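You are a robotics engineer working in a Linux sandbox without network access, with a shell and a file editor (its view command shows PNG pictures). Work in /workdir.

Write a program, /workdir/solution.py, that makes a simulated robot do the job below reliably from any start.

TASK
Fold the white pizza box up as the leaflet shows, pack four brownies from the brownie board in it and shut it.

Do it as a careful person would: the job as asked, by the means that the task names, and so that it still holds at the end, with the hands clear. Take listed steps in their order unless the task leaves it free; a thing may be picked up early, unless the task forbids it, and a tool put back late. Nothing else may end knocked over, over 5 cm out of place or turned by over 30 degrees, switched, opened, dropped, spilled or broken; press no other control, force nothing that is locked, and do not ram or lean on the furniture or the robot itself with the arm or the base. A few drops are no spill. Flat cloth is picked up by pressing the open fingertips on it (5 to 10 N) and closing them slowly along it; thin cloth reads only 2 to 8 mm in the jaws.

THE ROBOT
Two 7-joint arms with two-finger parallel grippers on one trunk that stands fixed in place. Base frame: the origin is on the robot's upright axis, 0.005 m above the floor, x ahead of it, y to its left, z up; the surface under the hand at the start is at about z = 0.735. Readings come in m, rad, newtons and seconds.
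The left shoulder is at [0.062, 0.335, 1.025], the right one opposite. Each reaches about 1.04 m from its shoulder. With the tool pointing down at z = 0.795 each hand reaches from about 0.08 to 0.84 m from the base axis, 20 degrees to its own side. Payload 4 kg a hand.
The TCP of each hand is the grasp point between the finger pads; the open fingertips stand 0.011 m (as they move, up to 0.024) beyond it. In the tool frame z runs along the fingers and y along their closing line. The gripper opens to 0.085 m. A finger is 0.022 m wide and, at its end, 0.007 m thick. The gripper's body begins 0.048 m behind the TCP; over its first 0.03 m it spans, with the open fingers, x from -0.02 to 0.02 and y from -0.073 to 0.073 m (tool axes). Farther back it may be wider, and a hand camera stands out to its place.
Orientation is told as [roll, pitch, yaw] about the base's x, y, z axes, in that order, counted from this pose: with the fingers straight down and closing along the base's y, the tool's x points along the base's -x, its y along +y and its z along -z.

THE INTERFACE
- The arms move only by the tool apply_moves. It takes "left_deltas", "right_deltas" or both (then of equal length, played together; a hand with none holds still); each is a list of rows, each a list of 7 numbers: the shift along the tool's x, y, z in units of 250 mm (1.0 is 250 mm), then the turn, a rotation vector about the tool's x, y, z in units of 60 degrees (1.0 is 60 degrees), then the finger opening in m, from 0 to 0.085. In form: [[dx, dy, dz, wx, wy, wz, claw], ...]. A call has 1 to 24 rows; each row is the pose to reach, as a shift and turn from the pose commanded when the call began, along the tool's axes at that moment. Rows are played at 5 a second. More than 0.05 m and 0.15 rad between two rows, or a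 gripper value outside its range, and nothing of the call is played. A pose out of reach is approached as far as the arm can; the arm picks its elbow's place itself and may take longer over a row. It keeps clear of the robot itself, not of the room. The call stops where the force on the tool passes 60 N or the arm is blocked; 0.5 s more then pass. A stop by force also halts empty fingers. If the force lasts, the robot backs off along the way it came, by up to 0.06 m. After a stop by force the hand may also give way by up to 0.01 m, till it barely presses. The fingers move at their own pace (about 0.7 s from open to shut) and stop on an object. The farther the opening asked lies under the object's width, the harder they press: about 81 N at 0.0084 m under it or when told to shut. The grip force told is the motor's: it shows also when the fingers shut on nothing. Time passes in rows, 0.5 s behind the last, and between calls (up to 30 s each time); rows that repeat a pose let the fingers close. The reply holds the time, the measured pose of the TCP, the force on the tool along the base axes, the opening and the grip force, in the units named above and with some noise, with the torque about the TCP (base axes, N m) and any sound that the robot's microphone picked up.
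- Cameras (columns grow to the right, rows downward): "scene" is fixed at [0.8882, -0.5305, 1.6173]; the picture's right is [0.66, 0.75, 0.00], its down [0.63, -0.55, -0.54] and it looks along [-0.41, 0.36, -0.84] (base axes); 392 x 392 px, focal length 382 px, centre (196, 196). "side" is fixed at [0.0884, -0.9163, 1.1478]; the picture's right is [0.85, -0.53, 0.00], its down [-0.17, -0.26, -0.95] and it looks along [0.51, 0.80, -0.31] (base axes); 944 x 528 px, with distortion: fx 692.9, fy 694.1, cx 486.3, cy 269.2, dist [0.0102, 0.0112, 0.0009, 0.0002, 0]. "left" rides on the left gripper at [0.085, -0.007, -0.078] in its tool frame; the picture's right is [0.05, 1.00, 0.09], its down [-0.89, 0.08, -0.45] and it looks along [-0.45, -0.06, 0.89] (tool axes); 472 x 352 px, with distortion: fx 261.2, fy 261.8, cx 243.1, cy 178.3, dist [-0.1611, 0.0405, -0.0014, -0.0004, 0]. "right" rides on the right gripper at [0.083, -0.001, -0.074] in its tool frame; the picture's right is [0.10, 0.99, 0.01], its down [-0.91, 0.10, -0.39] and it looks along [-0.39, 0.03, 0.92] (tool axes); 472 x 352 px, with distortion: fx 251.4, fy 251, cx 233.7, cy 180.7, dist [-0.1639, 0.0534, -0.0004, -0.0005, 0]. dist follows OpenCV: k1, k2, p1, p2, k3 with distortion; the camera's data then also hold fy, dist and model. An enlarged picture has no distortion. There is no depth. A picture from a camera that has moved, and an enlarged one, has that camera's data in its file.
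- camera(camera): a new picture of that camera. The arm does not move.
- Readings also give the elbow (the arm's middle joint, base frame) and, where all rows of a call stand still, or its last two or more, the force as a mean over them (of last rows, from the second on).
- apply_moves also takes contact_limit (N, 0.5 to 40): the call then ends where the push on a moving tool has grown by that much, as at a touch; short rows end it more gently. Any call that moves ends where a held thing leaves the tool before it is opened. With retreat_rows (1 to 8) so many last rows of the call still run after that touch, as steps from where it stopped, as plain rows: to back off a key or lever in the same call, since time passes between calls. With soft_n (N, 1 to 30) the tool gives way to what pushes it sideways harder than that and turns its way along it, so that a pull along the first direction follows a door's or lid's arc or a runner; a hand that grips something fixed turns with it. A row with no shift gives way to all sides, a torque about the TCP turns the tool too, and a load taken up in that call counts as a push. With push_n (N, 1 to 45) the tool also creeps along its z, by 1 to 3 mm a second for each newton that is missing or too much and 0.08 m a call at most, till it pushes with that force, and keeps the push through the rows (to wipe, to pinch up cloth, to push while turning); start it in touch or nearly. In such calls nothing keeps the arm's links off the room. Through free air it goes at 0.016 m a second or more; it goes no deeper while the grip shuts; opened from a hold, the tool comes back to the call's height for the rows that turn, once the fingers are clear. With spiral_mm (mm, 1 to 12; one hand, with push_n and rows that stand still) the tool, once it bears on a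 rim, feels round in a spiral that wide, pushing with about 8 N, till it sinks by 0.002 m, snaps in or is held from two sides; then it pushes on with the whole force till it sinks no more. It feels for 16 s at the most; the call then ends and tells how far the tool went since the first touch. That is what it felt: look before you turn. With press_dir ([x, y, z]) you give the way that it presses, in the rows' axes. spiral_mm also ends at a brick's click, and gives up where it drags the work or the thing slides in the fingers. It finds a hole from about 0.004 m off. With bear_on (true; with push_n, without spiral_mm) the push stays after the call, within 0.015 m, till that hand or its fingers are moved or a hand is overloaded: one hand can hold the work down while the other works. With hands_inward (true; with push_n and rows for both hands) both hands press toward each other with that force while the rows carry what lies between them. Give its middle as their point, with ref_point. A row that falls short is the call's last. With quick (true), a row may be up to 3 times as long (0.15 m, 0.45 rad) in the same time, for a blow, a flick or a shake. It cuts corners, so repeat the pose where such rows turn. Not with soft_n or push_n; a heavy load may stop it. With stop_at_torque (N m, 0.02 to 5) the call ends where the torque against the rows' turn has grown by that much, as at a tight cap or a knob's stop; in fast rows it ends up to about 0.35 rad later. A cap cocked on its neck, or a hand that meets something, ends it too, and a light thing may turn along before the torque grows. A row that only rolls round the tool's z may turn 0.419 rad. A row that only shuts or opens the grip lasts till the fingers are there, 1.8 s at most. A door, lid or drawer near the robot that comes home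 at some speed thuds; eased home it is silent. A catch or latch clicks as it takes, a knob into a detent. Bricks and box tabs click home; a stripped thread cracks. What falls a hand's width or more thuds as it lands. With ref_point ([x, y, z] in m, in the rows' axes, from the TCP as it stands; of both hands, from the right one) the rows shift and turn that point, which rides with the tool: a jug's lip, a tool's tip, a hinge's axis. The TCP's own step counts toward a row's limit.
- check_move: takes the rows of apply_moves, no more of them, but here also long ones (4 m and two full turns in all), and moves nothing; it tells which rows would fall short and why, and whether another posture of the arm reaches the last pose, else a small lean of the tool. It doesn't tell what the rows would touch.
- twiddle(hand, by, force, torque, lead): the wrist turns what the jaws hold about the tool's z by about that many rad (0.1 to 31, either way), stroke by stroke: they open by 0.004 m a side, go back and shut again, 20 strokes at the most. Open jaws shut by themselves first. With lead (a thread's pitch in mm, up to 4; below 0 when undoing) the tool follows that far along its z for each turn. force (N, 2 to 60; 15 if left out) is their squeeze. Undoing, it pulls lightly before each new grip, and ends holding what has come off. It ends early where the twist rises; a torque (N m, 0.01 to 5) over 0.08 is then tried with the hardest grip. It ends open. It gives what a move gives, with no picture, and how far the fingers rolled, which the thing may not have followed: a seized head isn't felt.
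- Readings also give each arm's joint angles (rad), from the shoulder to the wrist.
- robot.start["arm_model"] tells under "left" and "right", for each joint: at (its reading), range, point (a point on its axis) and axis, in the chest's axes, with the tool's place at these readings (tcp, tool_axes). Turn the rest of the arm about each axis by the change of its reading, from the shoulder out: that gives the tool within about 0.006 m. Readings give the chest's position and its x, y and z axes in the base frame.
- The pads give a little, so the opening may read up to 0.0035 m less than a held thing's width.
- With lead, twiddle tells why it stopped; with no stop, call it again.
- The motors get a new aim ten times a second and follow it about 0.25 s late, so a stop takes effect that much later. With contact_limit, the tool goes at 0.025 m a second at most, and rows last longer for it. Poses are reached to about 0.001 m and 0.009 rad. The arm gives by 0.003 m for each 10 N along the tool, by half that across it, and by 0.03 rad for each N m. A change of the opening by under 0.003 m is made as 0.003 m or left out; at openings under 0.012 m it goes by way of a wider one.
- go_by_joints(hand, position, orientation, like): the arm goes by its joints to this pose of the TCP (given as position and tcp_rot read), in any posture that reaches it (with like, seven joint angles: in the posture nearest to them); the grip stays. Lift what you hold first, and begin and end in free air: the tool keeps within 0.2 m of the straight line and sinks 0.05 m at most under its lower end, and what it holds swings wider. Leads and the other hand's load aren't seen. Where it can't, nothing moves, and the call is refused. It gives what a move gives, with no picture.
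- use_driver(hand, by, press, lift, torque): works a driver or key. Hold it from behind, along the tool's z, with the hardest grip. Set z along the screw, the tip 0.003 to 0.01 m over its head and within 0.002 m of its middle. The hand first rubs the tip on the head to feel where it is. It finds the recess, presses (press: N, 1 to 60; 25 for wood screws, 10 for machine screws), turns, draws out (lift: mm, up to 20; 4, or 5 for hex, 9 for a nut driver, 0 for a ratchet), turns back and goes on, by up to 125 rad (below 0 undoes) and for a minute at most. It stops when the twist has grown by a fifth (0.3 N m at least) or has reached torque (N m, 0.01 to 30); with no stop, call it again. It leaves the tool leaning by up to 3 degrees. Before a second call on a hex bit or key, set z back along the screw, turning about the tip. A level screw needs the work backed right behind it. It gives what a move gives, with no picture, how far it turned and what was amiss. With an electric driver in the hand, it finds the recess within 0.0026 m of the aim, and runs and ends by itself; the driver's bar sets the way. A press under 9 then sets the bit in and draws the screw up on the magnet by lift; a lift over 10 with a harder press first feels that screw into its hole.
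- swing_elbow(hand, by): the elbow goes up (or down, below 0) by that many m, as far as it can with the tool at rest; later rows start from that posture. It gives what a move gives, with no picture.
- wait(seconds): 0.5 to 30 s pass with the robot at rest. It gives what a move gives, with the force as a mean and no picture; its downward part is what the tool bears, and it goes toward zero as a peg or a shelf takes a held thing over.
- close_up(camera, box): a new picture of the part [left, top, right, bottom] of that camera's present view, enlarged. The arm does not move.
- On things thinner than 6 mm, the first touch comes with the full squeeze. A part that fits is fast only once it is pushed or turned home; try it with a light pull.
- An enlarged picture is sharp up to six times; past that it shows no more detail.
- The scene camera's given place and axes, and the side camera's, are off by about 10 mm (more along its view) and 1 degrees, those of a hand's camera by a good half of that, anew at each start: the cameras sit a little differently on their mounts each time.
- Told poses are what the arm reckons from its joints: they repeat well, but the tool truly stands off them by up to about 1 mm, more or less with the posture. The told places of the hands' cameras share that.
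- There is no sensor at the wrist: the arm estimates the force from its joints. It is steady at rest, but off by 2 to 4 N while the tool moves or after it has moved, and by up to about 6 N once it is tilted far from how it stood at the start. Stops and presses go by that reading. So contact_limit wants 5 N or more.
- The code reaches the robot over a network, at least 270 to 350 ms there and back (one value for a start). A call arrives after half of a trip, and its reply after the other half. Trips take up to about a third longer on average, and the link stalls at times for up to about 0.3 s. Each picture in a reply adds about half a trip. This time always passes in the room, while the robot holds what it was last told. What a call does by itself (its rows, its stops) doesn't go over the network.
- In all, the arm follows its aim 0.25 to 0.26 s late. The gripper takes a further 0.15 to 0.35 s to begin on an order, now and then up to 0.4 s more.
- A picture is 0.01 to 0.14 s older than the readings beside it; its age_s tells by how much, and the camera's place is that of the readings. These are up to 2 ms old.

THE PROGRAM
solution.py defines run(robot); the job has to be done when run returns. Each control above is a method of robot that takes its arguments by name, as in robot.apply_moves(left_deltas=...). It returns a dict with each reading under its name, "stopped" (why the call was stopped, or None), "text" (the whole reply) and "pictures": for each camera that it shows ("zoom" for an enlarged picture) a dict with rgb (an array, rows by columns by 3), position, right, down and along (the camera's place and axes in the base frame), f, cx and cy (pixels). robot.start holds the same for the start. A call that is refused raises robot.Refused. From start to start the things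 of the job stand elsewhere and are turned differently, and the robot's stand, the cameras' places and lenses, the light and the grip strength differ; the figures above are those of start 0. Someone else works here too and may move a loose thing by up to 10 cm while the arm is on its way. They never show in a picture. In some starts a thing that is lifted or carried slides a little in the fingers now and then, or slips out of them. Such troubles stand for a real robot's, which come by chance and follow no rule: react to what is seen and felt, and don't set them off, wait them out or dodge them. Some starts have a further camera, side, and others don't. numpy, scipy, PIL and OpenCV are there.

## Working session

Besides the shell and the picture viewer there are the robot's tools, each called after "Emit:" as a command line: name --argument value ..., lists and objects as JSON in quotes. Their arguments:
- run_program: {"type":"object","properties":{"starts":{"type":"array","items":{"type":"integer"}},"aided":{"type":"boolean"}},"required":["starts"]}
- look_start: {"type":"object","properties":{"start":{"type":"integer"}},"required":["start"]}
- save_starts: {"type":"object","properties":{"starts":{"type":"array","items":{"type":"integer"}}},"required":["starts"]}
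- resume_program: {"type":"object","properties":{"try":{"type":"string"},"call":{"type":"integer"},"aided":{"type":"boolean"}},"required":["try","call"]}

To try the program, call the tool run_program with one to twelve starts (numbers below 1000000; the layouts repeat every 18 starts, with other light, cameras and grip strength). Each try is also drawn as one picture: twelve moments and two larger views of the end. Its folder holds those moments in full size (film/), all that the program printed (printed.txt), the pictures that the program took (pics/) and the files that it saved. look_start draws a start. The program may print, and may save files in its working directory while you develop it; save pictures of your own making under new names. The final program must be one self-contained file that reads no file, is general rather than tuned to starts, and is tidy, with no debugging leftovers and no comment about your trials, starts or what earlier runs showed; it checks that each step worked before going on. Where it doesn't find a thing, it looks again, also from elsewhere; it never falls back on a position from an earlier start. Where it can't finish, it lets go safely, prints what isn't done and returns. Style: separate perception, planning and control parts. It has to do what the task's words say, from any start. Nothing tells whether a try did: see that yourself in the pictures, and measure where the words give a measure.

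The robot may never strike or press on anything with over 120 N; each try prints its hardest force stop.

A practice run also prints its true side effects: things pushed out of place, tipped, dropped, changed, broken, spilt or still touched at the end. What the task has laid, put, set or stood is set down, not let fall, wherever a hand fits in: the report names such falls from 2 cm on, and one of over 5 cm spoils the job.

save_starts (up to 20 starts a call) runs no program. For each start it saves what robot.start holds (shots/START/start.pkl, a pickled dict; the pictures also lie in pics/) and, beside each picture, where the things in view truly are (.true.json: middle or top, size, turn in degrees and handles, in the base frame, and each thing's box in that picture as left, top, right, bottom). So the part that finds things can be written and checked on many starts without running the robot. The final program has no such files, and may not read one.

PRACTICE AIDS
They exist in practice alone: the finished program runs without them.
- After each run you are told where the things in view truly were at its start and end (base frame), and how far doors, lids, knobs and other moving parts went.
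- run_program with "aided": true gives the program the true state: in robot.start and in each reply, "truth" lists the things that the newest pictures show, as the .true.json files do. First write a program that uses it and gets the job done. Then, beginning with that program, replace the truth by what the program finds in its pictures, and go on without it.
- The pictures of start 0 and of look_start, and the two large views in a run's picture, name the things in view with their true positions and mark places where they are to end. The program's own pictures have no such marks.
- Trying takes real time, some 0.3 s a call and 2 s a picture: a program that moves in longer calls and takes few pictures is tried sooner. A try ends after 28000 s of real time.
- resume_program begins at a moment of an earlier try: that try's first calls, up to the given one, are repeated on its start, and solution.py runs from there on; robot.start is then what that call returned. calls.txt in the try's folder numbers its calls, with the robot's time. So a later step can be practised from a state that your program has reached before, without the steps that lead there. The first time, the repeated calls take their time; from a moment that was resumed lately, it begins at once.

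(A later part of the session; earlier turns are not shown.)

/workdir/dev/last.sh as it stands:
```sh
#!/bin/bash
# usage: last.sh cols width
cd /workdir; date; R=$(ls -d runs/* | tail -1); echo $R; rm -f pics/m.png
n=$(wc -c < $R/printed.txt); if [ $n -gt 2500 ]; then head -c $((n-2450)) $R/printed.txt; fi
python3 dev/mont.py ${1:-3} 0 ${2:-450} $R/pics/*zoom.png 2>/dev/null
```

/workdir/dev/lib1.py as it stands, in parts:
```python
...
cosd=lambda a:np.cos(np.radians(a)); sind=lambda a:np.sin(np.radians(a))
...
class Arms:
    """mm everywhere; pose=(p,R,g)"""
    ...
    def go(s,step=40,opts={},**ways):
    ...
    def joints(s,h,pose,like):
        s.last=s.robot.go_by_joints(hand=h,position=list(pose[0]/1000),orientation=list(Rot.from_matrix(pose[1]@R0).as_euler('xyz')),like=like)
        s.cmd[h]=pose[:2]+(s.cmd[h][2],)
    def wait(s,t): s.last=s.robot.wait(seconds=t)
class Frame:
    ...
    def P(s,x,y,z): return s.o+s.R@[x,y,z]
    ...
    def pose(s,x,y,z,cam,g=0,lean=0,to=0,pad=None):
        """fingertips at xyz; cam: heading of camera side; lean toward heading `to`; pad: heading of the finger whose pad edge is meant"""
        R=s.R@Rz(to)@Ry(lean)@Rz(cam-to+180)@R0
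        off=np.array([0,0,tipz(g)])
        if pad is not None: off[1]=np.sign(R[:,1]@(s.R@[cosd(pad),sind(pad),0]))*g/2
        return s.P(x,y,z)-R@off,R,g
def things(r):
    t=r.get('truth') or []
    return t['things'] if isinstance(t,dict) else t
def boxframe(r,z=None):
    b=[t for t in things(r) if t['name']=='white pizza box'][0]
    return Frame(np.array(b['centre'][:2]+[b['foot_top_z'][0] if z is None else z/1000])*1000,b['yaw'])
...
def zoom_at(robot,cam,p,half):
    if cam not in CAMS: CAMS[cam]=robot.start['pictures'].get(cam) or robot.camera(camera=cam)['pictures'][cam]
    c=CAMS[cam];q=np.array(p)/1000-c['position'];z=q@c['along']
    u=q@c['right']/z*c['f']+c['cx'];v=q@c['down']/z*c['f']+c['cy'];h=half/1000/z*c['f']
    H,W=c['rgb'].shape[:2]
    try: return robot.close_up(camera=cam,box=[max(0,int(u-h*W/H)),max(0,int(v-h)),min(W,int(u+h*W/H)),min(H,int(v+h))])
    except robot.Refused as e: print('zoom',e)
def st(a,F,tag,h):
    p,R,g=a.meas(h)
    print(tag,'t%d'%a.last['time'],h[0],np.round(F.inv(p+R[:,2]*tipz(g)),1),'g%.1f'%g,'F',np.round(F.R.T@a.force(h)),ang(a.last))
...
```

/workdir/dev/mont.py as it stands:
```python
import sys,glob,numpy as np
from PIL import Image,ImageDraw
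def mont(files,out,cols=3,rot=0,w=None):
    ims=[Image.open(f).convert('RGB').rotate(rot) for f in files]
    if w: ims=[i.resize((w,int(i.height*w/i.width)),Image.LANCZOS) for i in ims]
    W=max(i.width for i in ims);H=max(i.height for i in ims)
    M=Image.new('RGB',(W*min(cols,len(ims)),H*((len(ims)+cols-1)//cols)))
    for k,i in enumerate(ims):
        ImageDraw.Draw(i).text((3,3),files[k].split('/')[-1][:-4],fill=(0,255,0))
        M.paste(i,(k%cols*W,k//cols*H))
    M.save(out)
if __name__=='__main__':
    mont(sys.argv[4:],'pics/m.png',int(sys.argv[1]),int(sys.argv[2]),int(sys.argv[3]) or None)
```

```bash
cd /workdir; cat dev/lib1.py > solution.py; cat >> solution.py <<'E'
def run(robot):
    a=Arms(robot)
    br=[t for t in things(robot.start) if t['name']=='brownie']
    h='right'
    c=np.mean([t['centre'] for t in br],0)*1000
    a.joints('left',Frame([450,350,740],0).pose(0,0,220,0,85),[0,.5,0,1.6,0,1,0])
    a.joints('right',Frame(c,0).pose(0,0,150,0,85),[0,.5,0,1.6,0,1,0])
    for t,d in zip(br,[6.5,8,10,12.5]):
        yaw=(t['yaw']+45)%90-45
        w=t['size'][0]*1000;g=w-d
        F=Frame(np.array(t['centre'][:2]+[t['foot_top_z'][0]])*1000,yaw)
        p,R,_=F.pose(0,0,3,0,g)
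        a.go(right=[F.pose(0,0,70,0,64),(p,R,64)])
        def rep(tag):
            print(tag,'%.1f'%(w-a.last['right_width']*1000),a.last['right_grip_force'],[round((q['centre'][2]-t['centre'][2])*1000) for q in things(a.last) if q['name']=='brownie' and np.hypot(*(np.array(q['centre'])-t['centre'])[:2])<.02],end=' | ')
        print('\n',w,t['size'][2],d,end=': ')
        a.go(right=[(p,R,g+k*3.3) for k in (4,3,2,1)]); rep('pre')
        a.go(right=[(p,R,g)]*3); rep('shut')
        a.go(8,right=F.pose(0,0,18,0,g)); rep('up')
        a.go(30,right=[F.pose(0,0,18,0,g)]*20); rep('held')
        a.go(8,right=F.pose(0,0,3.5,0,g)); rep('down')
        p,R,_=F.pose(0,0,3.5,0,g)
        a.go(right=[(p,R,w+8)]*2+[(p+[0,0,70],R,w+8)])
    a.go(right=Frame(c,0).pose(0,0,150,0,85)); robot.camera(camera='right')
E
```

```text
(no output)
```

Emit:
run_program --starts '[0,1,3,4,5,6]' --aided true

```text
start 0: the program ran to its end; ended at 80 s after 32 calls; force stops 0; side effects: none; picture: runs/045_start0/film.png
truly, at the start (base frame, m): white pizza box middle [0.529, 0.042, 0.737], turned 9.0 degrees; brownie middle [0.517, -0.35, 0.76], turned 29.0 degrees; white pizza box inside top [0.529, 0.044, 0.738], turned 9.0 degrees; brownie middle [0.427, -0.301, 0.76], turned -126.0 degrees; brownie middle [0.353, -0.324, 0.76], turned -2.0 degrees; brownie middle [0.408, -0.396, 0.76], turned 85.0 degrees; white pizza box left side middle [0.422, 0.025, 0.737], turned to 0.0 degrees (shut 90.0, open 0.0); white pizza box left back ear middle [0.407, 0.121, 0.737], turned to 0.0 degrees (shut 90.0, open 0.0); white pizza box back wall middle [0.514, 0.139, 0.737], turned to -0.0 degrees (shut 90.0, open 0.0); white pizza box left front ear middle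 [0.439, -0.074, 0.737], turned to -0.0 degrees (shut 90.0, open 0.0); white pizza box front wall middle [0.545, -0.055, 0.737], turned to -0.0 degrees (shut 90.0, open 0.0); white pizza box wall top middle [0.549, -0.079, 0.737], turned to -0.0 degrees (shut 90.0, open 0.0); white pizza box left lid wing middle [0.401, 0.218, 0.737], turned to 0.0 degrees (shut 90.0, open 0.0); white pizza box lid middle [0.499, 0.231, 0.737], turned to 0.0 degrees (shut 90.0, open 0.0); white pizza box right side middle [0.636, 0.059, 0.737], turned to 0.0 degrees (shut 90.0, open 0.0); white pizza box inner wall middle [0.553, -0.103, 0.737], turned to 0.0 degrees (shut 90.0, open 0.0)
truly, at the end (base frame, m): white pizza box middle [0.529, 0.042, 0.737], turned 9.0 degrees; brownie middle [0.517, -0.35, 0.76], turned 29.0 degrees; white pizza box inside top [0.529, 0.044, 0.738], turned 9.0 degrees; brownie middle [0.427, -0.301, 0.76], turned -126.0 degrees; brownie middle [0.353, -0.324, 0.76], turned -2.0 degrees; brownie middle [0.408, -0.396, 0.76], turned 85.0 degrees; brownie board middle [0.426, -0.348, 0.741], turned -57.0 degrees; white pizza box lid flap middle [0.485, 0.318, 0.737], turned to 0.0 degrees (shut 90.0, open 0.0); white pizza box lid middle [0.499, 0.231, 0.737], turned to 0.0 degrees (shut 90.0, open 0.0); white pizza box left lid wing middle [0.401, 0.218, 0.737], turned to 0.0 degrees (shut 90.0, open 0.0); white pizza box right lid wing middle [0.595, 0.25, 0.737], turned to 0.0 degrees (shut 90.0, open 0.0); white pizza box back wall middle [0.514, 0.139, 0.737], turned to -0.0 degrees (shut 90.0, open 0.0); white pizza box left front ear middle [0.439, -0.074, 0.737], turned to -0.0 degrees (shut 90.0, open 0.0); white pizza box inner wall middle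 [0.553, -0.103, 0.737], turned to 0.0 degrees (shut 90.0, open 0.0); white pizza box left back ear middle [0.407, 0.121, 0.737], turned to 0.0 degrees (shut 90.0, open 0.0); white pizza box wall top middle [0.549, -0.079, 0.737], turned to -0.0 degrees (shut 90.0, open 0.0)
truly, parts that move: white pizza box left side turns from 90 (shut) to 0 (open) degrees: 0 at the start, 0 to 0 on the way, 0 at the end; white pizza box left back ear turns from 90 (shut) to 0 (open) degrees: 0 at the start, 0 to 0 on the way, 0 at the end; white pizza box back wall turns from 90 (shut) to 0 (open) degrees: -0 at the start, -0 to -0 on the way, -0 at the end; white pizza box left front ear turns from 90 (shut) to 0 (open) degrees: -0 at the start, -0 to -0 on the way, -0 at the end; white pizza box front wall turns from 90 (shut) to 0 (open) degrees: -0 at the start, -0 to -0 on the way, -0 at the end; white pizza box wall top turns from 90 (shut) to 0 (open) degrees: -0 at the start, -0 to -0 on the way, -0 at the end; white pizza box left lid wing turns from 90 (shut) to 0 (open) degrees: 0 at the start, 0 to 0 on the way, 0 at the end; white pizza box lid turns from 90 (shut) to 0 (open) degrees: 0 at the start, 0 to 0 on the way, 0 at the end

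 46.0 0.026 6.5: pre 2.8 1.7 [0] | shut 6.9 1.6 [0] | up 6.9 1.5 [15] | held 6.9 1.5 [15] | down 6.9 1.4 [0] | 
 46.0 0.026 8: pre 5.3 1.7 [0] | shut 8.0 2.7 [0] | up 8.0 2.1 [15] | held 8.0 1.7 [15] | down 8.0 1.6 [0] | 
 46.0 0.026 10: pre 7.1 2.2 [0] | shut 9.7 4.1 [0] | up 9.7 3.9 [14] | held 9.7 3.7 [14] | down 9.7 3.6 [0] | 
 46.0 0.026 12.5: pre 9.2 3.4 [0] | shut 11.5 4.3 [0] | up 11.5 4.5 [15] | held 11.5 4.9 [15] | down 11.5 4.0 [0] |

start 1: the program ran to its end; ended at 83 s after 32 calls; force stops 0; side effects: none; picture: runs/045_start1/film.png
truly, at the start (base frame, m): white pizza box middle [0.596, 0.148, 0.742], turned -106.0 degrees; brownie middle [0.547, -0.199, 0.765], turned -112.0 degrees; white pizza box inside top [0.598, 0.147, 0.743], turned -106.0 degrees; brownie middle [0.508, -0.282, 0.765], turned -115.0 degrees; brownie middle [0.492, -0.153, 0.765], turned 117.0 degrees; brownie middle [0.406, -0.209, 0.765], turned 57.0 degrees; brownie board middle [0.494, -0.2, 0.746], turned -39.0 degrees; white pizza box front wall middle [0.501, 0.174, 0.742], turned to -0.0 degrees (shut 90.0, open 0.0); white pizza box wall top middle [0.477, 0.181, 0.742], turned to -0.0 degrees (shut 90.0, open 0.0); white pizza box inner wall middle [0.454, 0.188, 0.742], turned to 0.0 degrees (shut 90.0, open 0.0); white pizza box left front ear middle [0.529, 0.279, 0.742], turned to -0.0 degrees (shut 90.0, open 0.0); white pizza box right front ear middle [0.47, 0.071, 0.742], turned to -0.0 degrees (shut 90.0, open 0.0); white pizza box left side middle [0.625, 0.252, 0.742], turned to 0.0 degrees (shut 90.0, open 0.0); white pizza box right side middle [0.567, 0.044, 0.742], turned to 0.0 degrees (shut 90.0, open 0.0); white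 pizza box back wall middle [0.691, 0.121, 0.742], turned to -0.0 degrees (shut 90.0, open 0.0); white pizza box left back ear middle [0.719, 0.225, 0.742], turned to 0.0 degrees (shut 90.0, open 0.0)
truly, at the end (base frame, m): white pizza box middle [0.596, 0.148, 0.742], turned -106.0 degrees; brownie middle [0.547, -0.199, 0.765], turned -112.0 degrees; white pizza box inside top [0.598, 0.147, 0.743], turned -106.0 degrees; brownie middle [0.508, -0.282, 0.765], turned -115.0 degrees; brownie middle [0.493, -0.153, 0.765], turned 117.0 degrees; brownie middle [0.405, -0.209, 0.765], turned 57.0 degrees; brownie board middle [0.494, -0.2, 0.746], turned -39.0 degrees; white pizza box left front ear middle [0.529, 0.279, 0.742], turned to -0.0 degrees (shut 90.0, open 0.0); white pizza box inner wall middle [0.454, 0.188, 0.742], turned to 0.0 degrees (shut 90.0, open 0.0); white pizza box wall top middle [0.477, 0.181, 0.742], turned to -0.0 degrees (shut 90.0, open 0.0); white pizza box front wall middle [0.501, 0.174, 0.742], turned to -0.0 degrees (shut 90.0, open 0.0); white pizza box left side middle [0.625, 0.252, 0.742], turned to 0.0 degrees (shut 90.0, open 0.0); white pizza box right side middle [0.567, 0.044, 0.742], turned to 0.0 degrees (shut 90.0, open 0.0); white pizza box right front ear middle [0.47, 0.071, 0.742], turned to -0.0 degrees (shut 90.0, open 0.0); white pizza box right back ear middle [0.661, 0.017, 0.742], turned to 0.0 degrees (shut 90.0, open 0.0); box leaflet middle [0.839, -0.3, 0.873], turned -91.0 degrees
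truly, parts that move: white pizza box front wall turns from 90 (shut) to 0 (open) degrees: -0 at the start, -0 to -0 on the way, -0 at the end; white pizza box wall top turns from 90 (shut) to 0 (open) degrees: -0 at the start, -0 to -0 on the way, -0 at the end; white pizza box inner wall turns from 90 (shut) to 0 (open) degrees: 0 at the start, 0 to 0 on the way, 0 at the end; white pizza box left front ear turns from 90 (shut) to 0 (open) degrees: -0 at the start, -0 to -0 on the way, -0 at the end; white pizza box right front ear turns from 90 (shut) to 0 (open) degrees: -0 at the start, -0 to -0 on the way, -0 at the end; white pizza box left side turns from 90 (shut) to 0 (open) degrees: 0 at the start, 0 to 0 on the way, 0 at the end; white pizza box right side turns from 90 (shut) to 0 (open) degrees: 0 at the start, 0 to 0 on the way, 0 at the end; white pizza box back wall turns from 90 (shut) to 0 (open) degrees: -0 at the start, -0 to -0 on the way, -0 at the end

 45.0 0.024 6.5: pre 2.5 1.1 [0] | shut 6.8 2.1 [0] | up 6.8 1.8 [15] | held 6.8 1.2 [14] | down 6.8 2.1 [0] | 
 45.0 0.024 8: pre 5.0 1.0 [0] | shut 7.6 1.9 [0] | up 7.6 1.9 [15] | held 7.6 2.0 [14] | down 7.6 1.9 [0] | 
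 45.0 0.024 10: pre 7.6 2.3 [0] | shut 9.0 3.6 [0] | up 9.0 3.6 [14] | held 9.0 3.2 [14] | down 9.0 2.8 [0] | 
 45.0 0.024 12.5: pre 9.4 3.8 [0] | shut 11.2 4.6 [0] | up 11.2 3.8 [13] | held 11.2 4.0 [13] | down 11.2 4.5 [0] |

start 3: the program ran to its end; ended at 85 s after 32 calls; force stops 0; side effects: none; picture: runs/045_start3/film.png
truly, at the start (base frame, m): white pizza box middle [0.438, 0.161, 0.736], turned -123.0 degrees; brownie middle [0.463, -0.33, 0.759], turned -173.0 degrees; white pizza box inside top [0.44, 0.16, 0.738], turned -123.0 degrees; brownie middle [0.361, -0.271, 0.759], turned 143.0 degrees; brownie middle [0.448, -0.215, 0.759], turned 20.0 degrees; brownie middle [0.513, -0.262, 0.759], turned 167.0 degrees; white pizza box back wall middle [0.521, 0.108, 0.736], turned to -0.0 degrees (shut 90.0, open 0.0); brownie board middle [0.46, -0.28, 0.741], turned 135.0 degrees; white pizza box left back ear middle [0.579, 0.2, 0.736], turned to 0.0 degrees (shut 90.0, open 0.0); white pizza box lid middle [0.6, 0.058, 0.736], turned to 0.0 degrees (shut 90.0, open 0.0); white pizza box left side middle [0.497, 0.252, 0.736], turned to 0.0 degrees (shut 90.0, open 0.0); white pizza box left lid wing middle [0.655, 0.14, 0.736], turned to 0.0 degrees (shut 90.0, open 0.0); white pizza box right back ear middle [0.463, 0.018, 0.736], turned to 0.0 degrees (shut 90.0, open 0.0); box leaflet middle [0.815, -0.352, 0.868], turned -77.0 degrees; white pizza box right side middle [0.38, 0.07, 0.736], turned to 0.0 degrees (shut 90.0, open 0.0); white pizza box right lid wing middle [0.549, -0.026, 0.736], turned to 0.0 degrees (shut 90.0, open 0.0)
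truly, at the end (base frame, m): white pizza box middle [0.438, 0.161, 0.736], turned -123.0 degrees; brownie middle [0.463, -0.33, 0.759], turned -173.0 degrees; white pizza box inside top [0.44, 0.16, 0.738], turned -123.0 degrees; brownie middle [0.361, -0.271, 0.759], turned 143.0 degrees; brownie middle [0.449, -0.215, 0.759], turned 20.0 degrees; brownie middle [0.513, -0.262, 0.759], turned 167.0 degrees; brownie board middle [0.46, -0.28, 0.741], turned 135.0 degrees; white pizza box left front ear middle [0.412, 0.306, 0.736], turned to -0.0 degrees (shut 90.0, open 0.0); white pizza box left side middle [0.497, 0.252, 0.736], turned to 0.0 degrees (shut 90.0, open 0.0); white pizza box front wall middle [0.356, 0.214, 0.736], turned to -0.0 degrees (shut 90.0, open 0.0); white pizza box wall top middle [0.335, 0.228, 0.736], turned to -0.0 degrees (shut 90.0, open 0.0); white pizza box inner wall middle [0.314, 0.241, 0.736], turned to -0.0 degrees (shut 90.0, open 0.0); white pizza box left back ear middle [0.579, 0.2, 0.736], turned to 0.0 degrees (shut 90.0, open 0.0); white pizza box right lid wing middle [0.549, -0.026, 0.736], turned to 0.0 degrees (shut 90.0, open 0.0); white pizza box right back ear middle [0.463, 0.018, 0.736], turned to 0.0 degrees (shut 90.0, open 0.0); white pizza box back wall middle [0.521, 0.108, 0.736], turned to -0.0 degrees (shut 90.0, open 0.0)
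truly, parts that move: white pizza box back wall turns from 90 (shut) to 0 (open) degrees: -0 at the start, -0 to -0 on the way, -0 at the end; white pizza box left back ear turns from 90 (shut) to 0 (open) degrees: 0 at the start, 0 to 0 on the way, 0 at the end; white pizza box lid turns from 90 (shut) to 0 (open) degrees: 0 at the start, 0 to 0 on the way, 0 at the end; white pizza box left side turns from 90 (shut) to 0 (open) degrees: 0 at the start, 0 to 0 on the way, 0 at the end; white pizza box left lid wing turns from 90 (shut) to 0 (open) degrees: 0 at the start, 0 to 0 on the way, 0 at the end; white pizza box right back ear turns from 90 (shut) to 0 (open) degrees: 0 at the start, 0 to 0 on the way, 0 at the end; white pizza box right side turns from 90 (shut) to 0 (open) degrees: 0 at the start, 0 to 0 on the way, 0 at the end; white pizza box right lid wing turns from 90 (shut) to 0 (open) degrees: 0 at the start, 0 to 0 on the way, 0 at the end

 49.0 0.024 6.5: pre 2.6 1.7 [0] | shut 4.9 3.4 [0] | up 4.9 3.4 [14] | held 4.9 2.8 [14] | down 4.9 3.4 [0] | 
 49.0 0.024 8: pre 4.9 11.2 [0] | shut 5.7 3.8 [0] | up 6.1 3.5 [15] | held 6.1 3.6 [15] | down 6.1 4.4 [1] | 
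 49.0 0.024 10: pre 3.8 0.1 [0] | shut 7.6 5.3 [0] | up 8.0 5.1 [14] | held 8.0 5.1 [15] | down 8.0 5.9 [0] | 
 49.0 0.024 12.5: pre 6.8 5.5 [0] | shut 8.7 8.2 [0] | up 8.7 8.5 [14] | held 8.7 8.6 [14] | down 8.7 9.0 [0] |

start 4: the program ran to its end; ended at 82 s after 32 calls; force stops 0; side effects: none; picture: runs/045_start4/film.png
truly, at the start (base frame, m): white pizza box middle [0.48, 0.111, 0.742], turned -115.0 degrees; brownie middle [0.436, -0.258, 0.766], turned 90.0 degrees; white pizza box inside top [0.481, 0.11, 0.744], turned -115.0 degrees; brownie middle [0.517, -0.233, 0.766], turned 20.0 degrees; brownie middle [0.548, -0.327, 0.766], turned 18.0 degrees; brownie middle [0.45, -0.334, 0.766], turned 149.0 degrees; white pizza box back wall middle [0.569, 0.069, 0.742], turned to -0.0 degrees (shut 90.0, open 0.0); white pizza box left back ear middle [0.614, 0.167, 0.742], turned to 0.0 degrees (shut 90.0, open 0.0); white pizza box left side middle [0.526, 0.209, 0.742], turned to 0.0 degrees (shut 90.0, open 0.0); white pizza box right back ear middle [0.522, -0.028, 0.742], turned to 0.0 degrees (shut 90.0, open 0.0); white pizza box right side middle [0.434, 0.013, 0.742], turned to 0.0 degrees (shut 90.0, open 0.0); white pizza box lid middle [0.653, 0.029, 0.742], turned to 0.0 degrees (shut 90.0, open 0.0); white pizza box front wall middle [0.391, 0.153, 0.742], turned to -0.0 degrees (shut 90.0, open 0.0); white pizza box left lid wing middle [0.697, 0.117, 0.742], turned to 0.0 degrees (shut 90.0, open 0.0); white pizza box wall top middle [0.369, 0.164, 0.742], turned to -0.0 degrees (shut 90.0, open 0.0); white pizza box left front ear middle [0.435, 0.251, 0.742], turned to -0.0 degrees (shut 90.0, open 0.0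)
truly, at the end (base frame, m): white pizza box middle [0.48, 0.111, 0.742], turned -115.0 degrees; brownie middle [0.436, -0.258, 0.766], turned 90.0 degrees; white pizza box inside top [0.481, 0.11, 0.744], turned -115.0 degrees; brownie middle [0.517, -0.233, 0.766], turned 20.0 degrees; brownie middle [0.548, -0.327, 0.766], turned 18.0 degrees; brownie middle [0.45, -0.334, 0.766], turned 149.0 degrees; brownie board middle [0.492, -0.274, 0.747], turned 10.0 degrees; white pizza box left front ear middle [0.435, 0.251, 0.742], turned to -0.0 degrees (shut 90.0, open 0.0); white pizza box left side middle [0.526, 0.209, 0.742], turned to 0.0 degrees (shut 90.0, open 0.0); white pizza box wall top middle [0.369, 0.164, 0.742], turned to -0.0 degrees (shut 90.0, open 0.0); white pizza box inner wall middle [0.346, 0.174, 0.742], turned to 0.0 degrees (shut 90.0, open 0.0); white pizza box front wall middle [0.391, 0.153, 0.742], turned to -0.0 degrees (shut 90.0, open 0.0); box leaflet middle [0.782, -0.345, 0.874], turned -86.0 degrees; white pizza box right lid wing middle [0.613, -0.061, 0.742], turned to 0.0 degrees (shut 90.0, open 0.0); white pizza box right back ear middle [0.522, -0.028, 0.742], turned to 0.0 degrees (shut 90.0, open 0.0); white pizza box left back ear middle [0.614, 0.167, 0.742], turned to 0.0 degrees (shut 90.0, open 0.0)
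truly, parts that move: white pizza box back wall turns from 90 (shut) to 0 (open) degrees: -0 at the start, -0 to -0 on the way, -0 at the end; white pizza box left back ear turns from 90 (shut) to 0 (open) degrees: 0 at the start, 0 to 0 on the way, 0 at the end; white pizza box left side turns from 90 (shut) to 0 (open) degrees: 0 at the start, 0 to 0 on the way, 0 at the end; white pizza box right back ear turns from 90 (shut) to 0 (open) degrees: 0 at the start, 0 to 0 on the way, 0 at the end; white pizza box right side turns from 90 (shut) to 0 (open) degrees: 0 at the start, 0 to 0 on the way, 0 at the end; white pizza box lid turns from 90 (shut) to 0 (open) degrees: 0 at the start, 0 to 0 on the way, 0 at the end; white pizza box front wall turns from 90 (shut) to 0 (open) degrees: -0 at the start, -0 to -0 on the way, -0 at the end; white pizza box left lid wing turns from 90 (shut) to 0 (open) degrees: 0 at the start, 0 to 0 on the way, 0 at the end

 45.0 0.026 6.5: pre 2.7 0.8 [0] | shut 6.9 1.3 [0] | up 6.9 0.5 [15] | held 6.9 1.0 [15] | down 6.6 1.7 [0] | 
 45.0 0.026 8: NOTE 35.9 ['stopped in row 4 (right hand): the held thing left the tool; the commanded pose is now the measured one']
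pre 3.8 1.2 [0] | shut 8.6 2.1 [0] | up 8.6 1.5 [14] | held 8.6 1.6 [14] | NOTE 44.9 ['stopped in row 2 (right hand): the held thing left the tool; the commanded pose is now the measured one']
down 8.6 1.6 [0] | 
 45.0 0.026 10: pre 6.6 0.6 [0] | shut 10.3 2.8 [0] | up 10.3 2.3 [14] | held 10.3 2.7 [14] | down 10.3 2.5 [0] | 
 45.0 0.026 12.5: pre 8.9 1.7 [0] | shut 12.2 5.5 [0] | up 12.2 5.2 [15] | held 12.2 5.6 [14] | down 12.2 5.2 [0] |

start 5: the program ran to its end; ended at 83 s after 32 calls; force stops 0; side effects: none; picture: runs/045_start5/film.png
truly, at the start (base frame, m): white pizza box middle [0.391, 0.291, 0.751], turned -24.0 degrees; brownie middle [0.407, -0.175, 0.775], turned -176.0 degrees; white pizza box inside top [0.391, 0.293, 0.752], turned -24.0 degrees; brownie middle [0.46, -0.02, 0.775], turned -162.0 degrees; brownie middle [0.385, -0.031, 0.775], turned -108.0 degrees; brownie middle [0.5, -0.12, 0.775], turned -112.0 degrees; white pizza box right side middle [0.489, 0.247, 0.751], turned to 0.0 degrees (shut 90.0, open 0.0); brownie board middle [0.446, -0.091, 0.755], turned 107.0 degrees; white pizza box right front ear middle [0.449, 0.156, 0.751], turned to -0.0 degrees (shut 90.0, open 0.0); white pizza box right back ear middle [0.529, 0.337, 0.751], turned to 0.0 degrees (shut 90.0, open 0.0); white pizza box front wall middle [0.351, 0.201, 0.751], turned to -0.0 degrees (shut 90.0, open 0.0); white pizza box wall top middle [0.341, 0.178, 0.751], turned to -0.0 degrees (shut 90.0, open 0.0); white pizza box back wall middle [0.43, 0.381, 0.751], turned to -0.0 degrees (shut 90.0, open 0.0); white pizza box inner wall middle [0.331, 0.156, 0.751], turned to 0.0 degrees (shut 90.0, open 0.0); white pizza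 box right lid wing middle [0.559, 0.429, 0.751], turned to 0.0 degrees (shut 90.0, open 0.0); white pizza box left side middle [0.292, 0.335, 0.751], turned to 0.0 degrees (shut 90.0, open 0.0)
truly, at the end (base frame, m): white pizza box middle [0.391, 0.291, 0.751], turned -24.0 degrees; brownie middle [0.406, -0.176, 0.775], turned -176.0 degrees; white pizza box inside top [0.391, 0.293, 0.752], turned -24.0 degrees; brownie middle [0.46, -0.021, 0.775], turned -162.0 degrees; brownie middle [0.386, -0.032, 0.775], turned -108.0 degrees; brownie middle [0.499, -0.121, 0.775], turned -112.0 degrees; brownie board middle [0.446, -0.091, 0.755], turned 107.0 degrees; white pizza box back wall middle [0.43, 0.381, 0.751], turned to -0.0 degrees (shut 90.0, open 0.0); white pizza box right back ear middle [0.529, 0.337, 0.751], turned to 0.0 degrees (shut 90.0, open 0.0); white pizza box right side middle [0.489, 0.247, 0.751], turned to 0.0 degrees (shut 90.0, open 0.0); white pizza box lid middle [0.468, 0.466, 0.751], turned to 0.0 degrees (shut 90.0, open 0.0); white pizza box right lid wing middle [0.559, 0.429, 0.751], turned to 0.0 degrees (shut 90.0, open 0.0); white pizza box left back ear middle [0.331, 0.424, 0.751], turned to 0.0 degrees (shut 90.0, open 0.0); white pizza box left side middle [0.292, 0.335, 0.751], turned to 0.0 degrees (shut 90.0, open 0.0); white pizza box left lid wing middle [0.379, 0.508, 0.751], turned to 0.0 degrees (shut 90.0, open 0.0); white pizza box front wall middle [0.351, 0.201, 0.751], turned to -0.0 degrees (shut 90.0, open 0.0)
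truly, parts that move: white pizza box right side turns from 90 (shut) to 0 (open) degrees: 0 at the start, 0 to 0 on the way, 0 at the end; white pizza box right front ear turns from 90 (shut) to 0 (open) degrees: -0 at the start, -0 to -0 on the way, -0 at the end; white pizza box right back ear turns from 90 (shut) to 0 (open) degrees: 0 at the start, 0 to 0 on the way, 0 at the end; white pizza box front wall turns from 90 (shut) to 0 (open) degrees: -0 at the start, -0 to -0 on the way, -0 at the end; white pizza box wall top turns from 90 (shut) to 0 (open) degrees: -0 at the start, -0 to -0 on the way, -0 at the end; white pizza box back wall turns from 90 (shut) to 0 (open) degrees: -0 at the start, -0 to -0 on the way, -0 at the end; white pizza box inner wall turns from 90 (shut) to 0 (open) degrees: 0 at the start, 0 to 0 on the way, 0 at the end; white pizza box right lid wing turns from 90 (shut) to 0 (open) degrees: 0 at the start, 0 to 0 on the way, 0 at the end

 48.0 0.028 6.5: NOTE 22.2 ['stopped in row 4 (right hand): the held thing left the tool; the commanded pose is now the measured one']
pre 2.4 0.1 [0] | shut 5.9 2.1 [0] | up 5.9 1.6 [14] | held 5.9 2.0 [14] | down 5.9 1.9 [0] | 
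 48.0 0.028 8: pre 5.1 2.8 [0] | shut 7.5 5.9 [0] | up 5.9 19.6 [14] | held 7.5 5.7 [14] | down 7.5 5.2 [0] | 
 48.0 0.028 10: pre 6.7 4.7 [0] | shut 9.7 9.4 [0] | up 9.7 8.8 [14] | held 9.7 9.1 [14] | down 9.7 9.4 [0] | 
 48.0 0.028 12.5: pre 8.3 8.1 [0] | shut 12.1 11.6 [0] | up 12.1 11.3 [14] | held 12.1 11.5 [14] | down 12.1 11.7 [0] |

start 6: the program ran to its end; ended at 97 s after 32 calls; force stops 0; side effects: none; picture: runs/045_start6/film.png
truly, at the start (base frame, m): white pizza box middle [0.448, 0.12, 0.751], turned -92.0 degrees; brownie middle [0.544, -0.19, 0.774], turned 114.0 degrees; white pizza box inside top [0.449, 0.12, 0.752], turned -92.0 degrees; brownie middle [0.49, -0.095, 0.774], turned -130.0 degrees; brownie middle [0.573, -0.098, 0.774], turned 163.0 degrees; brownie middle [0.454, -0.197, 0.774], turned -45.0 degrees; white pizza box back wall middle [0.546, 0.117, 0.751], turned to -0.0 degrees (shut 90.0, open 0.0); white pizza box left back ear middle [0.548, 0.225, 0.751], turned to 0.0 degrees (shut 90.0, open 0.0); white pizza box left side middle [0.451, 0.228, 0.751], turned to 0.0 degrees (shut 90.0, open 0.0); white pizza box lid middle [0.639, 0.115, 0.751], turned to 0.0 degrees (shut 90.0, open 0.0); brownie board middle [0.516, -0.144, 0.755], turned 165.0 degrees; white pizza box left lid wing middle [0.645, 0.213, 0.751], turned to 0.0 degrees (shut 90.0, open 0.0); white pizza box right back ear middle [0.542, 0.009, 0.751], turned to 0.0 degrees (shut 90.0, open 0.0); white pizza box right side middle [0.445, 0.012, 0.751], turned to 0.0 degrees (shut 90.0, open 0.0); white pizza box front wall middle [0.349, 0.123, 0.751], turned to -0.0 degrees (shut 90.0, open 0.0); white pizza box right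 lid wing middle [0.639, 0.016, 0.751], turned to 0.0 degrees (shut 90.0, open 0.0)
truly, at the end (base frame, m): white pizza box middle [0.448, 0.12, 0.751], turned -92.0 degrees; brownie middle [0.557, -0.162, 0.785], turned -155.0 degrees; white pizza box inside top [0.449, 0.12, 0.752], turned -92.0 degrees; brownie middle [0.49, -0.095, 0.774], turned -130.0 degrees; brownie middle [0.573, -0.098, 0.774], turned 163.0 degrees; brownie middle [0.454, -0.197, 0.774], turned -45.0 degrees; brownie board middle [0.516, -0.144, 0.755], turned 165.0 degrees; white pizza box right back ear middle [0.542, 0.009, 0.751], turned to 0.0 degrees (shut 90.0, open 0.0); white pizza box left side middle [0.451, 0.228, 0.751], turned to 0.0 degrees (shut 90.0, open 0.0); white pizza box right side middle [0.445, 0.012, 0.751], turned to 0.0 degrees (shut 90.0, open 0.0); white pizza box left front ear middle [0.351, 0.231, 0.751], turned to -0.0 degrees (shut 90.0, open 0.0); white pizza box left back ear middle [0.548, 0.225, 0.751], turned to 0.0 degrees (shut 90.0, open 0.0); white pizza box right lid wing middle [0.639, 0.016, 0.751], turned to 0.0 degrees (shut 90.0, open 0.0); white pizza box right front ear middle [0.344, 0.015, 0.751], turned to -0.0 degrees (shut 90.0, open 0.0); box leaflet middle [0.797, -0.267, 0.882], turned -100.0 degrees; white pizza box back wall middle [0.546, 0.117, 0.751], turned to -0.0 degrees (shut 90.0, open 0.0)
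truly, parts that move: white pizza box back wall turns from 90 (shut) to 0 (open) degrees: -0 at the start, -0 to -0 on the way, -0 at the end; white pizza box left back ear turns from 90 (shut) to 0 (open) degrees: 0 at the start, 0 to 0 on the way, 0 at the end; white pizza box left side turns from 90 (shut) to 0 (open) degrees: 0 at the start, 0 to 0 on the way, 0 at the end; white pizza box lid turns from 90 (shut) to 0 (open) degrees: 0 at the start, 0 to 0 on the way, 0 at the end; white pizza box left lid wing turns from 90 (shut) to 0 (open) degrees: 0 at the start, 0 to 0 on the way, 0 at the end; white pizza box right back ear turns from 90 (shut) to 0 (open) degrees: 0 at the start, 0 to 0 on the way, 0 at the end; white pizza box right side turns from 90 (shut) to 0 (open) degrees: 0 at the start, 0 to 0 on the way, 0 at the end; white pizza box front wall turns from 90 (shut) to 0 (open) degrees: -0 at the start, -0 to -0 on the way, -0 at the end

 48.0 0.027 6.5: pre -0.3 3.9 [] | shut 3.3 3.7 [] | NOTE 38.5 ['stopped in row 2 (right hand): the held thing left the tool; the commanded pose is now the measured one']
up 6.0 0.0 [] | held 6.4 0.0 [] | down 3.7 2.7 [] | 
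 48.0 0.027 8: pre 4.7 2.1 [0] | shut 6.8 4.8 [0] | up 7.3 4.4 [14] | held 7.3 5.0 [14] | down 7.3 4.9 [0] | 
 48.0 0.027 10: pre 6.0 3.6 [0] | shut 7.7 6.7 [0] | up 8.1 6.2 [14] | held 8.1 5.9 [14] | down 8.1 6.1 [0] | 
 48.0 0.027 12.5: pre 8.1 6.6 [0] | shut 9.6 9.8 [0] | up 9.6 9.0 [14] | held 9.6 9.6 [14] | down 9.6 9.2 [0] |
```

```bash
cd /workdir; python3 dev/mont.py 3 0 450 $(for r in $(ls -d runs/* | tail -6); do ls $r/pics/*right.png | tail -1; done)
```

```text
(no output)
```

View /workdir/pics/m.png

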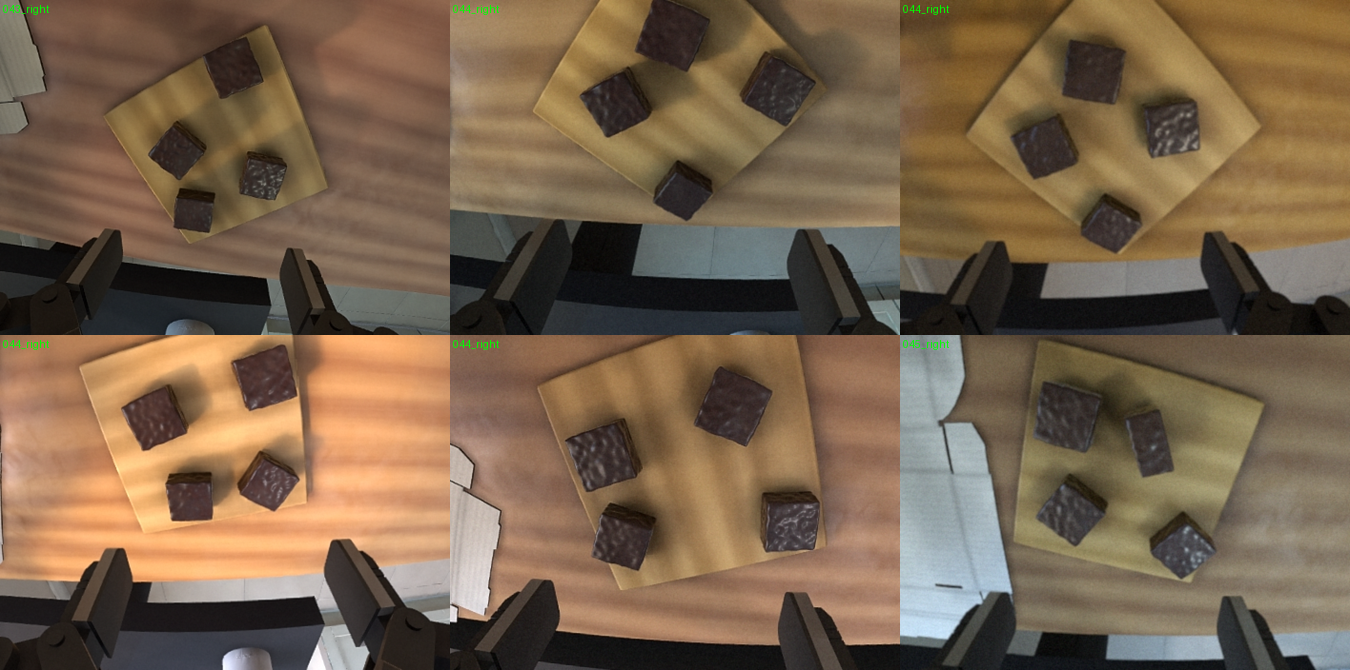

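```bash
cd /workdir; cat >> dev/lib1.py <<'E'
def pack(a,B,br):
    h='right'
    for k,(t,(x,y)) in enumerate(zip(br,[(-36,31),(36,31),(-36,-25),(36,-25)])):
        yaw=(t['yaw']-B.yaw+90+45)%90-45+B.yaw-90
        w=t['size'][0]*1000;g=w-10
        F=Frame(np.array(t['centre'][:2]+[t['foot_top_z'][0]])*1000,yaw)
        p,R,_=F.pose(0,0,4,0,g)
        a.go(right=[F.pose(0,0,90,0,64),(p,R,64)])
        a.go(right=[(p,R,g+k*3.3) for k in (4,3,2,1)]); a.go(right=[(p,R,g)]*3)
        a.go(20,right=F.pose(0,0,70,0,g))
        a.go(30,right=[B.pose(x,y,80,-90,g),B.pose(x,y,20,-90,g)]); a.go(5,right=B.pose(x,y,8,-90,g)); st(a,B,'down %.1f'%a.last['right_grip_force'],h)
        p,R,_=B.pose(x,y,8,-90,g)
        a.go(right=[(p,R,w+6)]*2+[(p+[0,0,80],R,w+6)])
def shut(a,B,pic):
    pr=lambda y,z,ln=45:B.pose(0,y-7*cosd(ln),z-7*sind(ln),0,0,ln,-90)
    pl=lambda y,z,ln=0:B.pose(0,y+7*cosd(ln),z-7*sind(ln),0,0,ln,90)
    a.go(left=[pl(250,220),pl(230,58)],right=[pr(-20,110,15),pr(-100,90),pr(-100,32),pr(-79,32)]); st(a,B,'stop','right')
    for p in [(130,58),(100,58),(80,60),(62,60),(48,57)]:
        a.go(10,left=pl(*p)); st(a,B,'push','left')
    pic()
    def pt(ps,ph,ln=30,d=20): return pr(76.5+141.8*cosd(ps)+d*cosd(ps+ph)+1.5*sind(ps+ph),44.5+141.8*sind(ps)+d*sind(ps+ph)-1.5*cosd(ps+ph),ln)
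    a.go(right=[pr(-125,40),pr(-125,135,30),pt(143,50)]); st(a,B,'over','right')
    a.go(10,right=[pt(150,50),pt(159,50)]); st(a,B,'touch','right')
    pic()
    a.go(20,left=[pl(55,75),pl(100,60),pl(100,30),pl(78,30)]); st(a,B,'behind','left')
    a.go(5,right=[pt(159,p) for p in (70,85,100,112)]); st(a,B,'tuck','right')
    pic()
    a.go(5,right=[pt(164,112),pt(169,108)]); st(a,B,'in','right')
    pic()
    a.go(15,right=[pr(-90,55,30),pr(-90,110,20)]); st(a,B,'free','right')
    a.go(15,right=[pr(-48,100,15),pr(-48,60,15)]); a.go(5,right=pr(-48,44,15)); st(a,B,'down','right')
    a.go(left=pl(130,100),right=pr(-80,110,15)); st(a,B,'end','right')
    pic()
E
cat dev/lib1.py > solution.py; cat >> solution.py <<'E'
def run(robot):
    a=Arms(robot); B=boxframe(robot.start)
    pic=lambda:zoom_at(robot,'scene',B.P(0,0,70),130)
    pack(a,B,[t for t in things(robot.start) if t['name']=='brownie']); pic()
    B=boxframe(a.last)
    shut(a,B,pic)
    a.wait(20); st(a,B,'later','right')
E
```

```text
(no output)
```

Emit:
resume_program --try "041_start2" --call 168 --aided true

```text
start 2: the program ran to its end; ended at 499 s after 50 calls; force stops 0; side effects: brownie broken; picture: runs/046_start2/film.png
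truly, at the start (base frame, m): white pizza box middle [0.477, 0.198, 0.736], turned -92.0 degrees; brownie middle [0.445, -0.04, 0.761], turned -142.0 degrees; white pizza box inside top [0.479, 0.198, 0.737], turned -92.0 degrees; brownie middle [0.418, -0.147, 0.761], turned 60.0 degrees; brownie middle [0.503, -0.207, 0.761], turned -26.0 degrees; brownie middle [0.539, -0.077, 0.761], turned -102.0 degrees; brownie board middle [0.472, -0.126, 0.741], turned 67.0 degrees; white pizza box back wall middle [0.575, 0.194, 0.736], turned to -0.0 degrees (shut 90.0, open 0.0); white pizza box right side middle [0.473, 0.09, 0.736], turned to 0.0 degrees (shut 90.0, open 0.0); white pizza box right back ear middle [0.57, 0.086, 0.736], turned to 0.0 degrees (shut 90.0, open 0.0); box leaflet middle [0.759, -0.16, 0.867], turned -87.0 degrees; white pizza box front wall middle [0.379, 0.202, 0.736], turned to -0.0 degrees (shut 90.0, open 0.0); white pizza box left side middle [0.481, 0.306, 0.736], turned to 0.0 degrees (shut 90.0, open 0.0); white pizza box left back ear middle [0.579, 0.302, 0.736], turned to 0.0 degrees (shut 90.0, open 0.0); white pizza box lid middle [0.668, 0.191, 0.736], turned to 0.0 degrees (shut 90.0, open 0.0); white pizza box right front ear middle [0.372, 0.094, 0.736], turned to -0.0 degrees (shut 90.0, open 0.0)
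truly, at the end (base frame, m): white pizza box middle [0.446, 0.165, 0.736], turned -29.0 degrees; brownie middle [0.429, 0.211, 0.751], turned -119.0 degrees; white pizza box inside top [0.447, 0.166, 0.737], turned -29.0 degrees; brownie middle [0.492, 0.176, 0.751], turned 61.0 degrees; brownie middle [0.401, 0.161, 0.751], turned -29.0 degrees; brownie middle [0.465, 0.126, 0.751], turned -119.0 degrees; white pizza box wall top middle [0.41, 0.101, 0.779], turned to 83.8 degrees (shut 90.0, open 0.0); white pizza box front wall middle [0.408, 0.098, 0.758], turned to 89.3 degrees (shut 90.0, open 0.0); white pizza box inner wall middle [0.412, 0.104, 0.759], turned to 95.2 degrees (shut 90.0, open 0.0); white pizza box lid flap middle [0.414, 0.108, 0.757], turned to 85.9 degrees (shut 90.0, open 0.0); white pizza box back wall middle [0.484, 0.232, 0.758], turned to 87.9 degrees (shut 90.0, open 0.0); white pizza box right front ear middle [0.462, 0.072, 0.758], turned to 89.5 degrees (shut 90.0, open 0.0); white pizza box lid middle [0.449, 0.17, 0.777], turned to 93.9 degrees (shut 90.0, open 0.0); white pizza box left back ear middle [0.427, 0.259, 0.758], turned to 90.9 degrees (shut 90.0, open 0.0); white pizza box right back ear middle [0.536, 0.198, 0.758], turned to 91.0 degrees (shut 90.0, open 0.0); white pizza box left lid wing middle [0.377, 0.208, 0.76], turned to 92.1 degrees (shut 90.0, open 0.0)
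truly, parts that move: white pizza box back wall turns from 90 (shut) to 0 (open) degrees: -0 at the start, -0 to 90.7 on the way, 87.9 at the end; white pizza box right side turns from 90 (shut) to 0 (open) degrees: 0 at the start, 0 to 88.7 on the way, 88.7 at the end; white pizza box right back ear turns from 90 (shut) to 0 (open) degrees: 0 at the start, 0 to 93 on the way, 91 at the end; white pizza box front wall turns from 90 (shut) to 0 (open) degrees: -0 at the start, -0 to 89.3 on the way, 89.3 at the end; white pizza box left side turns from 90 (shut) to 0 (open) degrees: 0 at the start, 0 to 88.7 on the way, 88.7 at the end; white pizza box left back ear turns from 90 (shut) to 0 (open) degrees: 0 at the start, 0 to 93 on the way, 90.9 at the end; white pizza box lid turns from 90 (shut) to 0 (open) degrees: 0 at the start, 0 to 93.9 on the way, 93.9 at the end; white pizza box right front ear turns from 90 (shut) to 0 (open) degrees: -0 at the start, -0 to 89.5 on the way, 89.5 at the end
down 2.6 t388 r [-36.5  30.4   7.9] g38.4 F [ 0.  1. -1.]  box 448 170 y-29 t0 BW=33 FW=89 IW=95 LBE=92 LF=50 LLW=92 LS=88 RBE=92 RS=88 WT=83
down 1.7 t404 r [35.4 30.6  8.4] g38.4 F [ 1.  0. -2.]  box 448 170 y-29 t0 RLW=92
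down 2.1 t423 r [-36.8 -26.    7.8] g38.0 F [ 0. -0.  1.]  box 448 170 y-29 t0
NOTE 433.9 ['stopped in row 3 (right hand): the held thing left the tool; the commanded pose is now the measured one']
down 1.2 t440 r [ 35.7 -25.7   7.1] g36.0 F [ 0. -1. -1.]  box 448 170 y-29 t0
stop t448 r [  0.1 -84.4  27. ] g0.0 F [-0. -0. -3.]  box 448 170 y-29 t0 L=37
push t451 l [ -0.2 137.7  57.4] g0.0 F [1. 2. 0.]  box 448 170 y-29 t0 BW=52 L=51
push t453 l [  0.4 107.7  57.3] g0.0 F [-0.  1. -0.]  box 448 170 y-29 t0 BW=60 L=56
push t454 l [-0.  88.  59.6] g0.0 F [1. 2. 2.]  box 448 170 y-29 t0 BW=67 L=58
push t455 l [-0.2 69.8 59.3] g0.0 F [-0.  2.  1.]  box 448 170 y-29 t0 BW=82
push t457 l [ 0.  55.6 56.7] g0.0 F [1. 3. 2.]  box 448 169 y-29 t0 BW=90 L=65
over t460 r [ -0.5 -62.9 122.7] g0.0 F [-1. -1. -3.]  box 448 169 y-29 t0
touch t462 r [  0.2 -80.9  82.9] g0.0 F [ 1.  1. -0.]  box 448 169 y-29 t0 BW=88 L=70
behind t465 l [ 0.3 86.9 28.9] g0.0 F [-1.  5.  2.]  box 447 167 y-29 t0 BW=90 L=68 LF=57
tuck t467 r [ -0.3 -66.6  72.1] g0.0 F [-1. -9.  1.]  box 447 167 y-29 t0 BW=87 L=72 LF=105
in t469 r [ -0.2 -70.6  48.6] g0.0 F [-1. -6.  4.]  box 447 167 y-29 t0 L=81 LF=109
free t472 r [  0.1 -97.6 107.5] g0.0 F [-1.  0. -2.]  box 446 165 y-29 t0 BW=89 LF=94
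down t476 r [  0.1 -55.3  43.4] g0.0 F [1. 0. 2.]  box 446 165 y-29 t0 L=92 LF=88
end t477 r [ -0.4 -87.2 107.7] g0.0 F [-1. -0. -2.]  box 446 165 y-29 t0 LF=86
later t498 r [ -0.5 -87.3 107.8] g0.0 F [-1. -0. -2.]  box 446 165 y-29 t0 L=93 LBE=90
```

```bash
cd /workdir; dev/last.sh 3 420
```

```text
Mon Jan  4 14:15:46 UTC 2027
runs/046_start2
```

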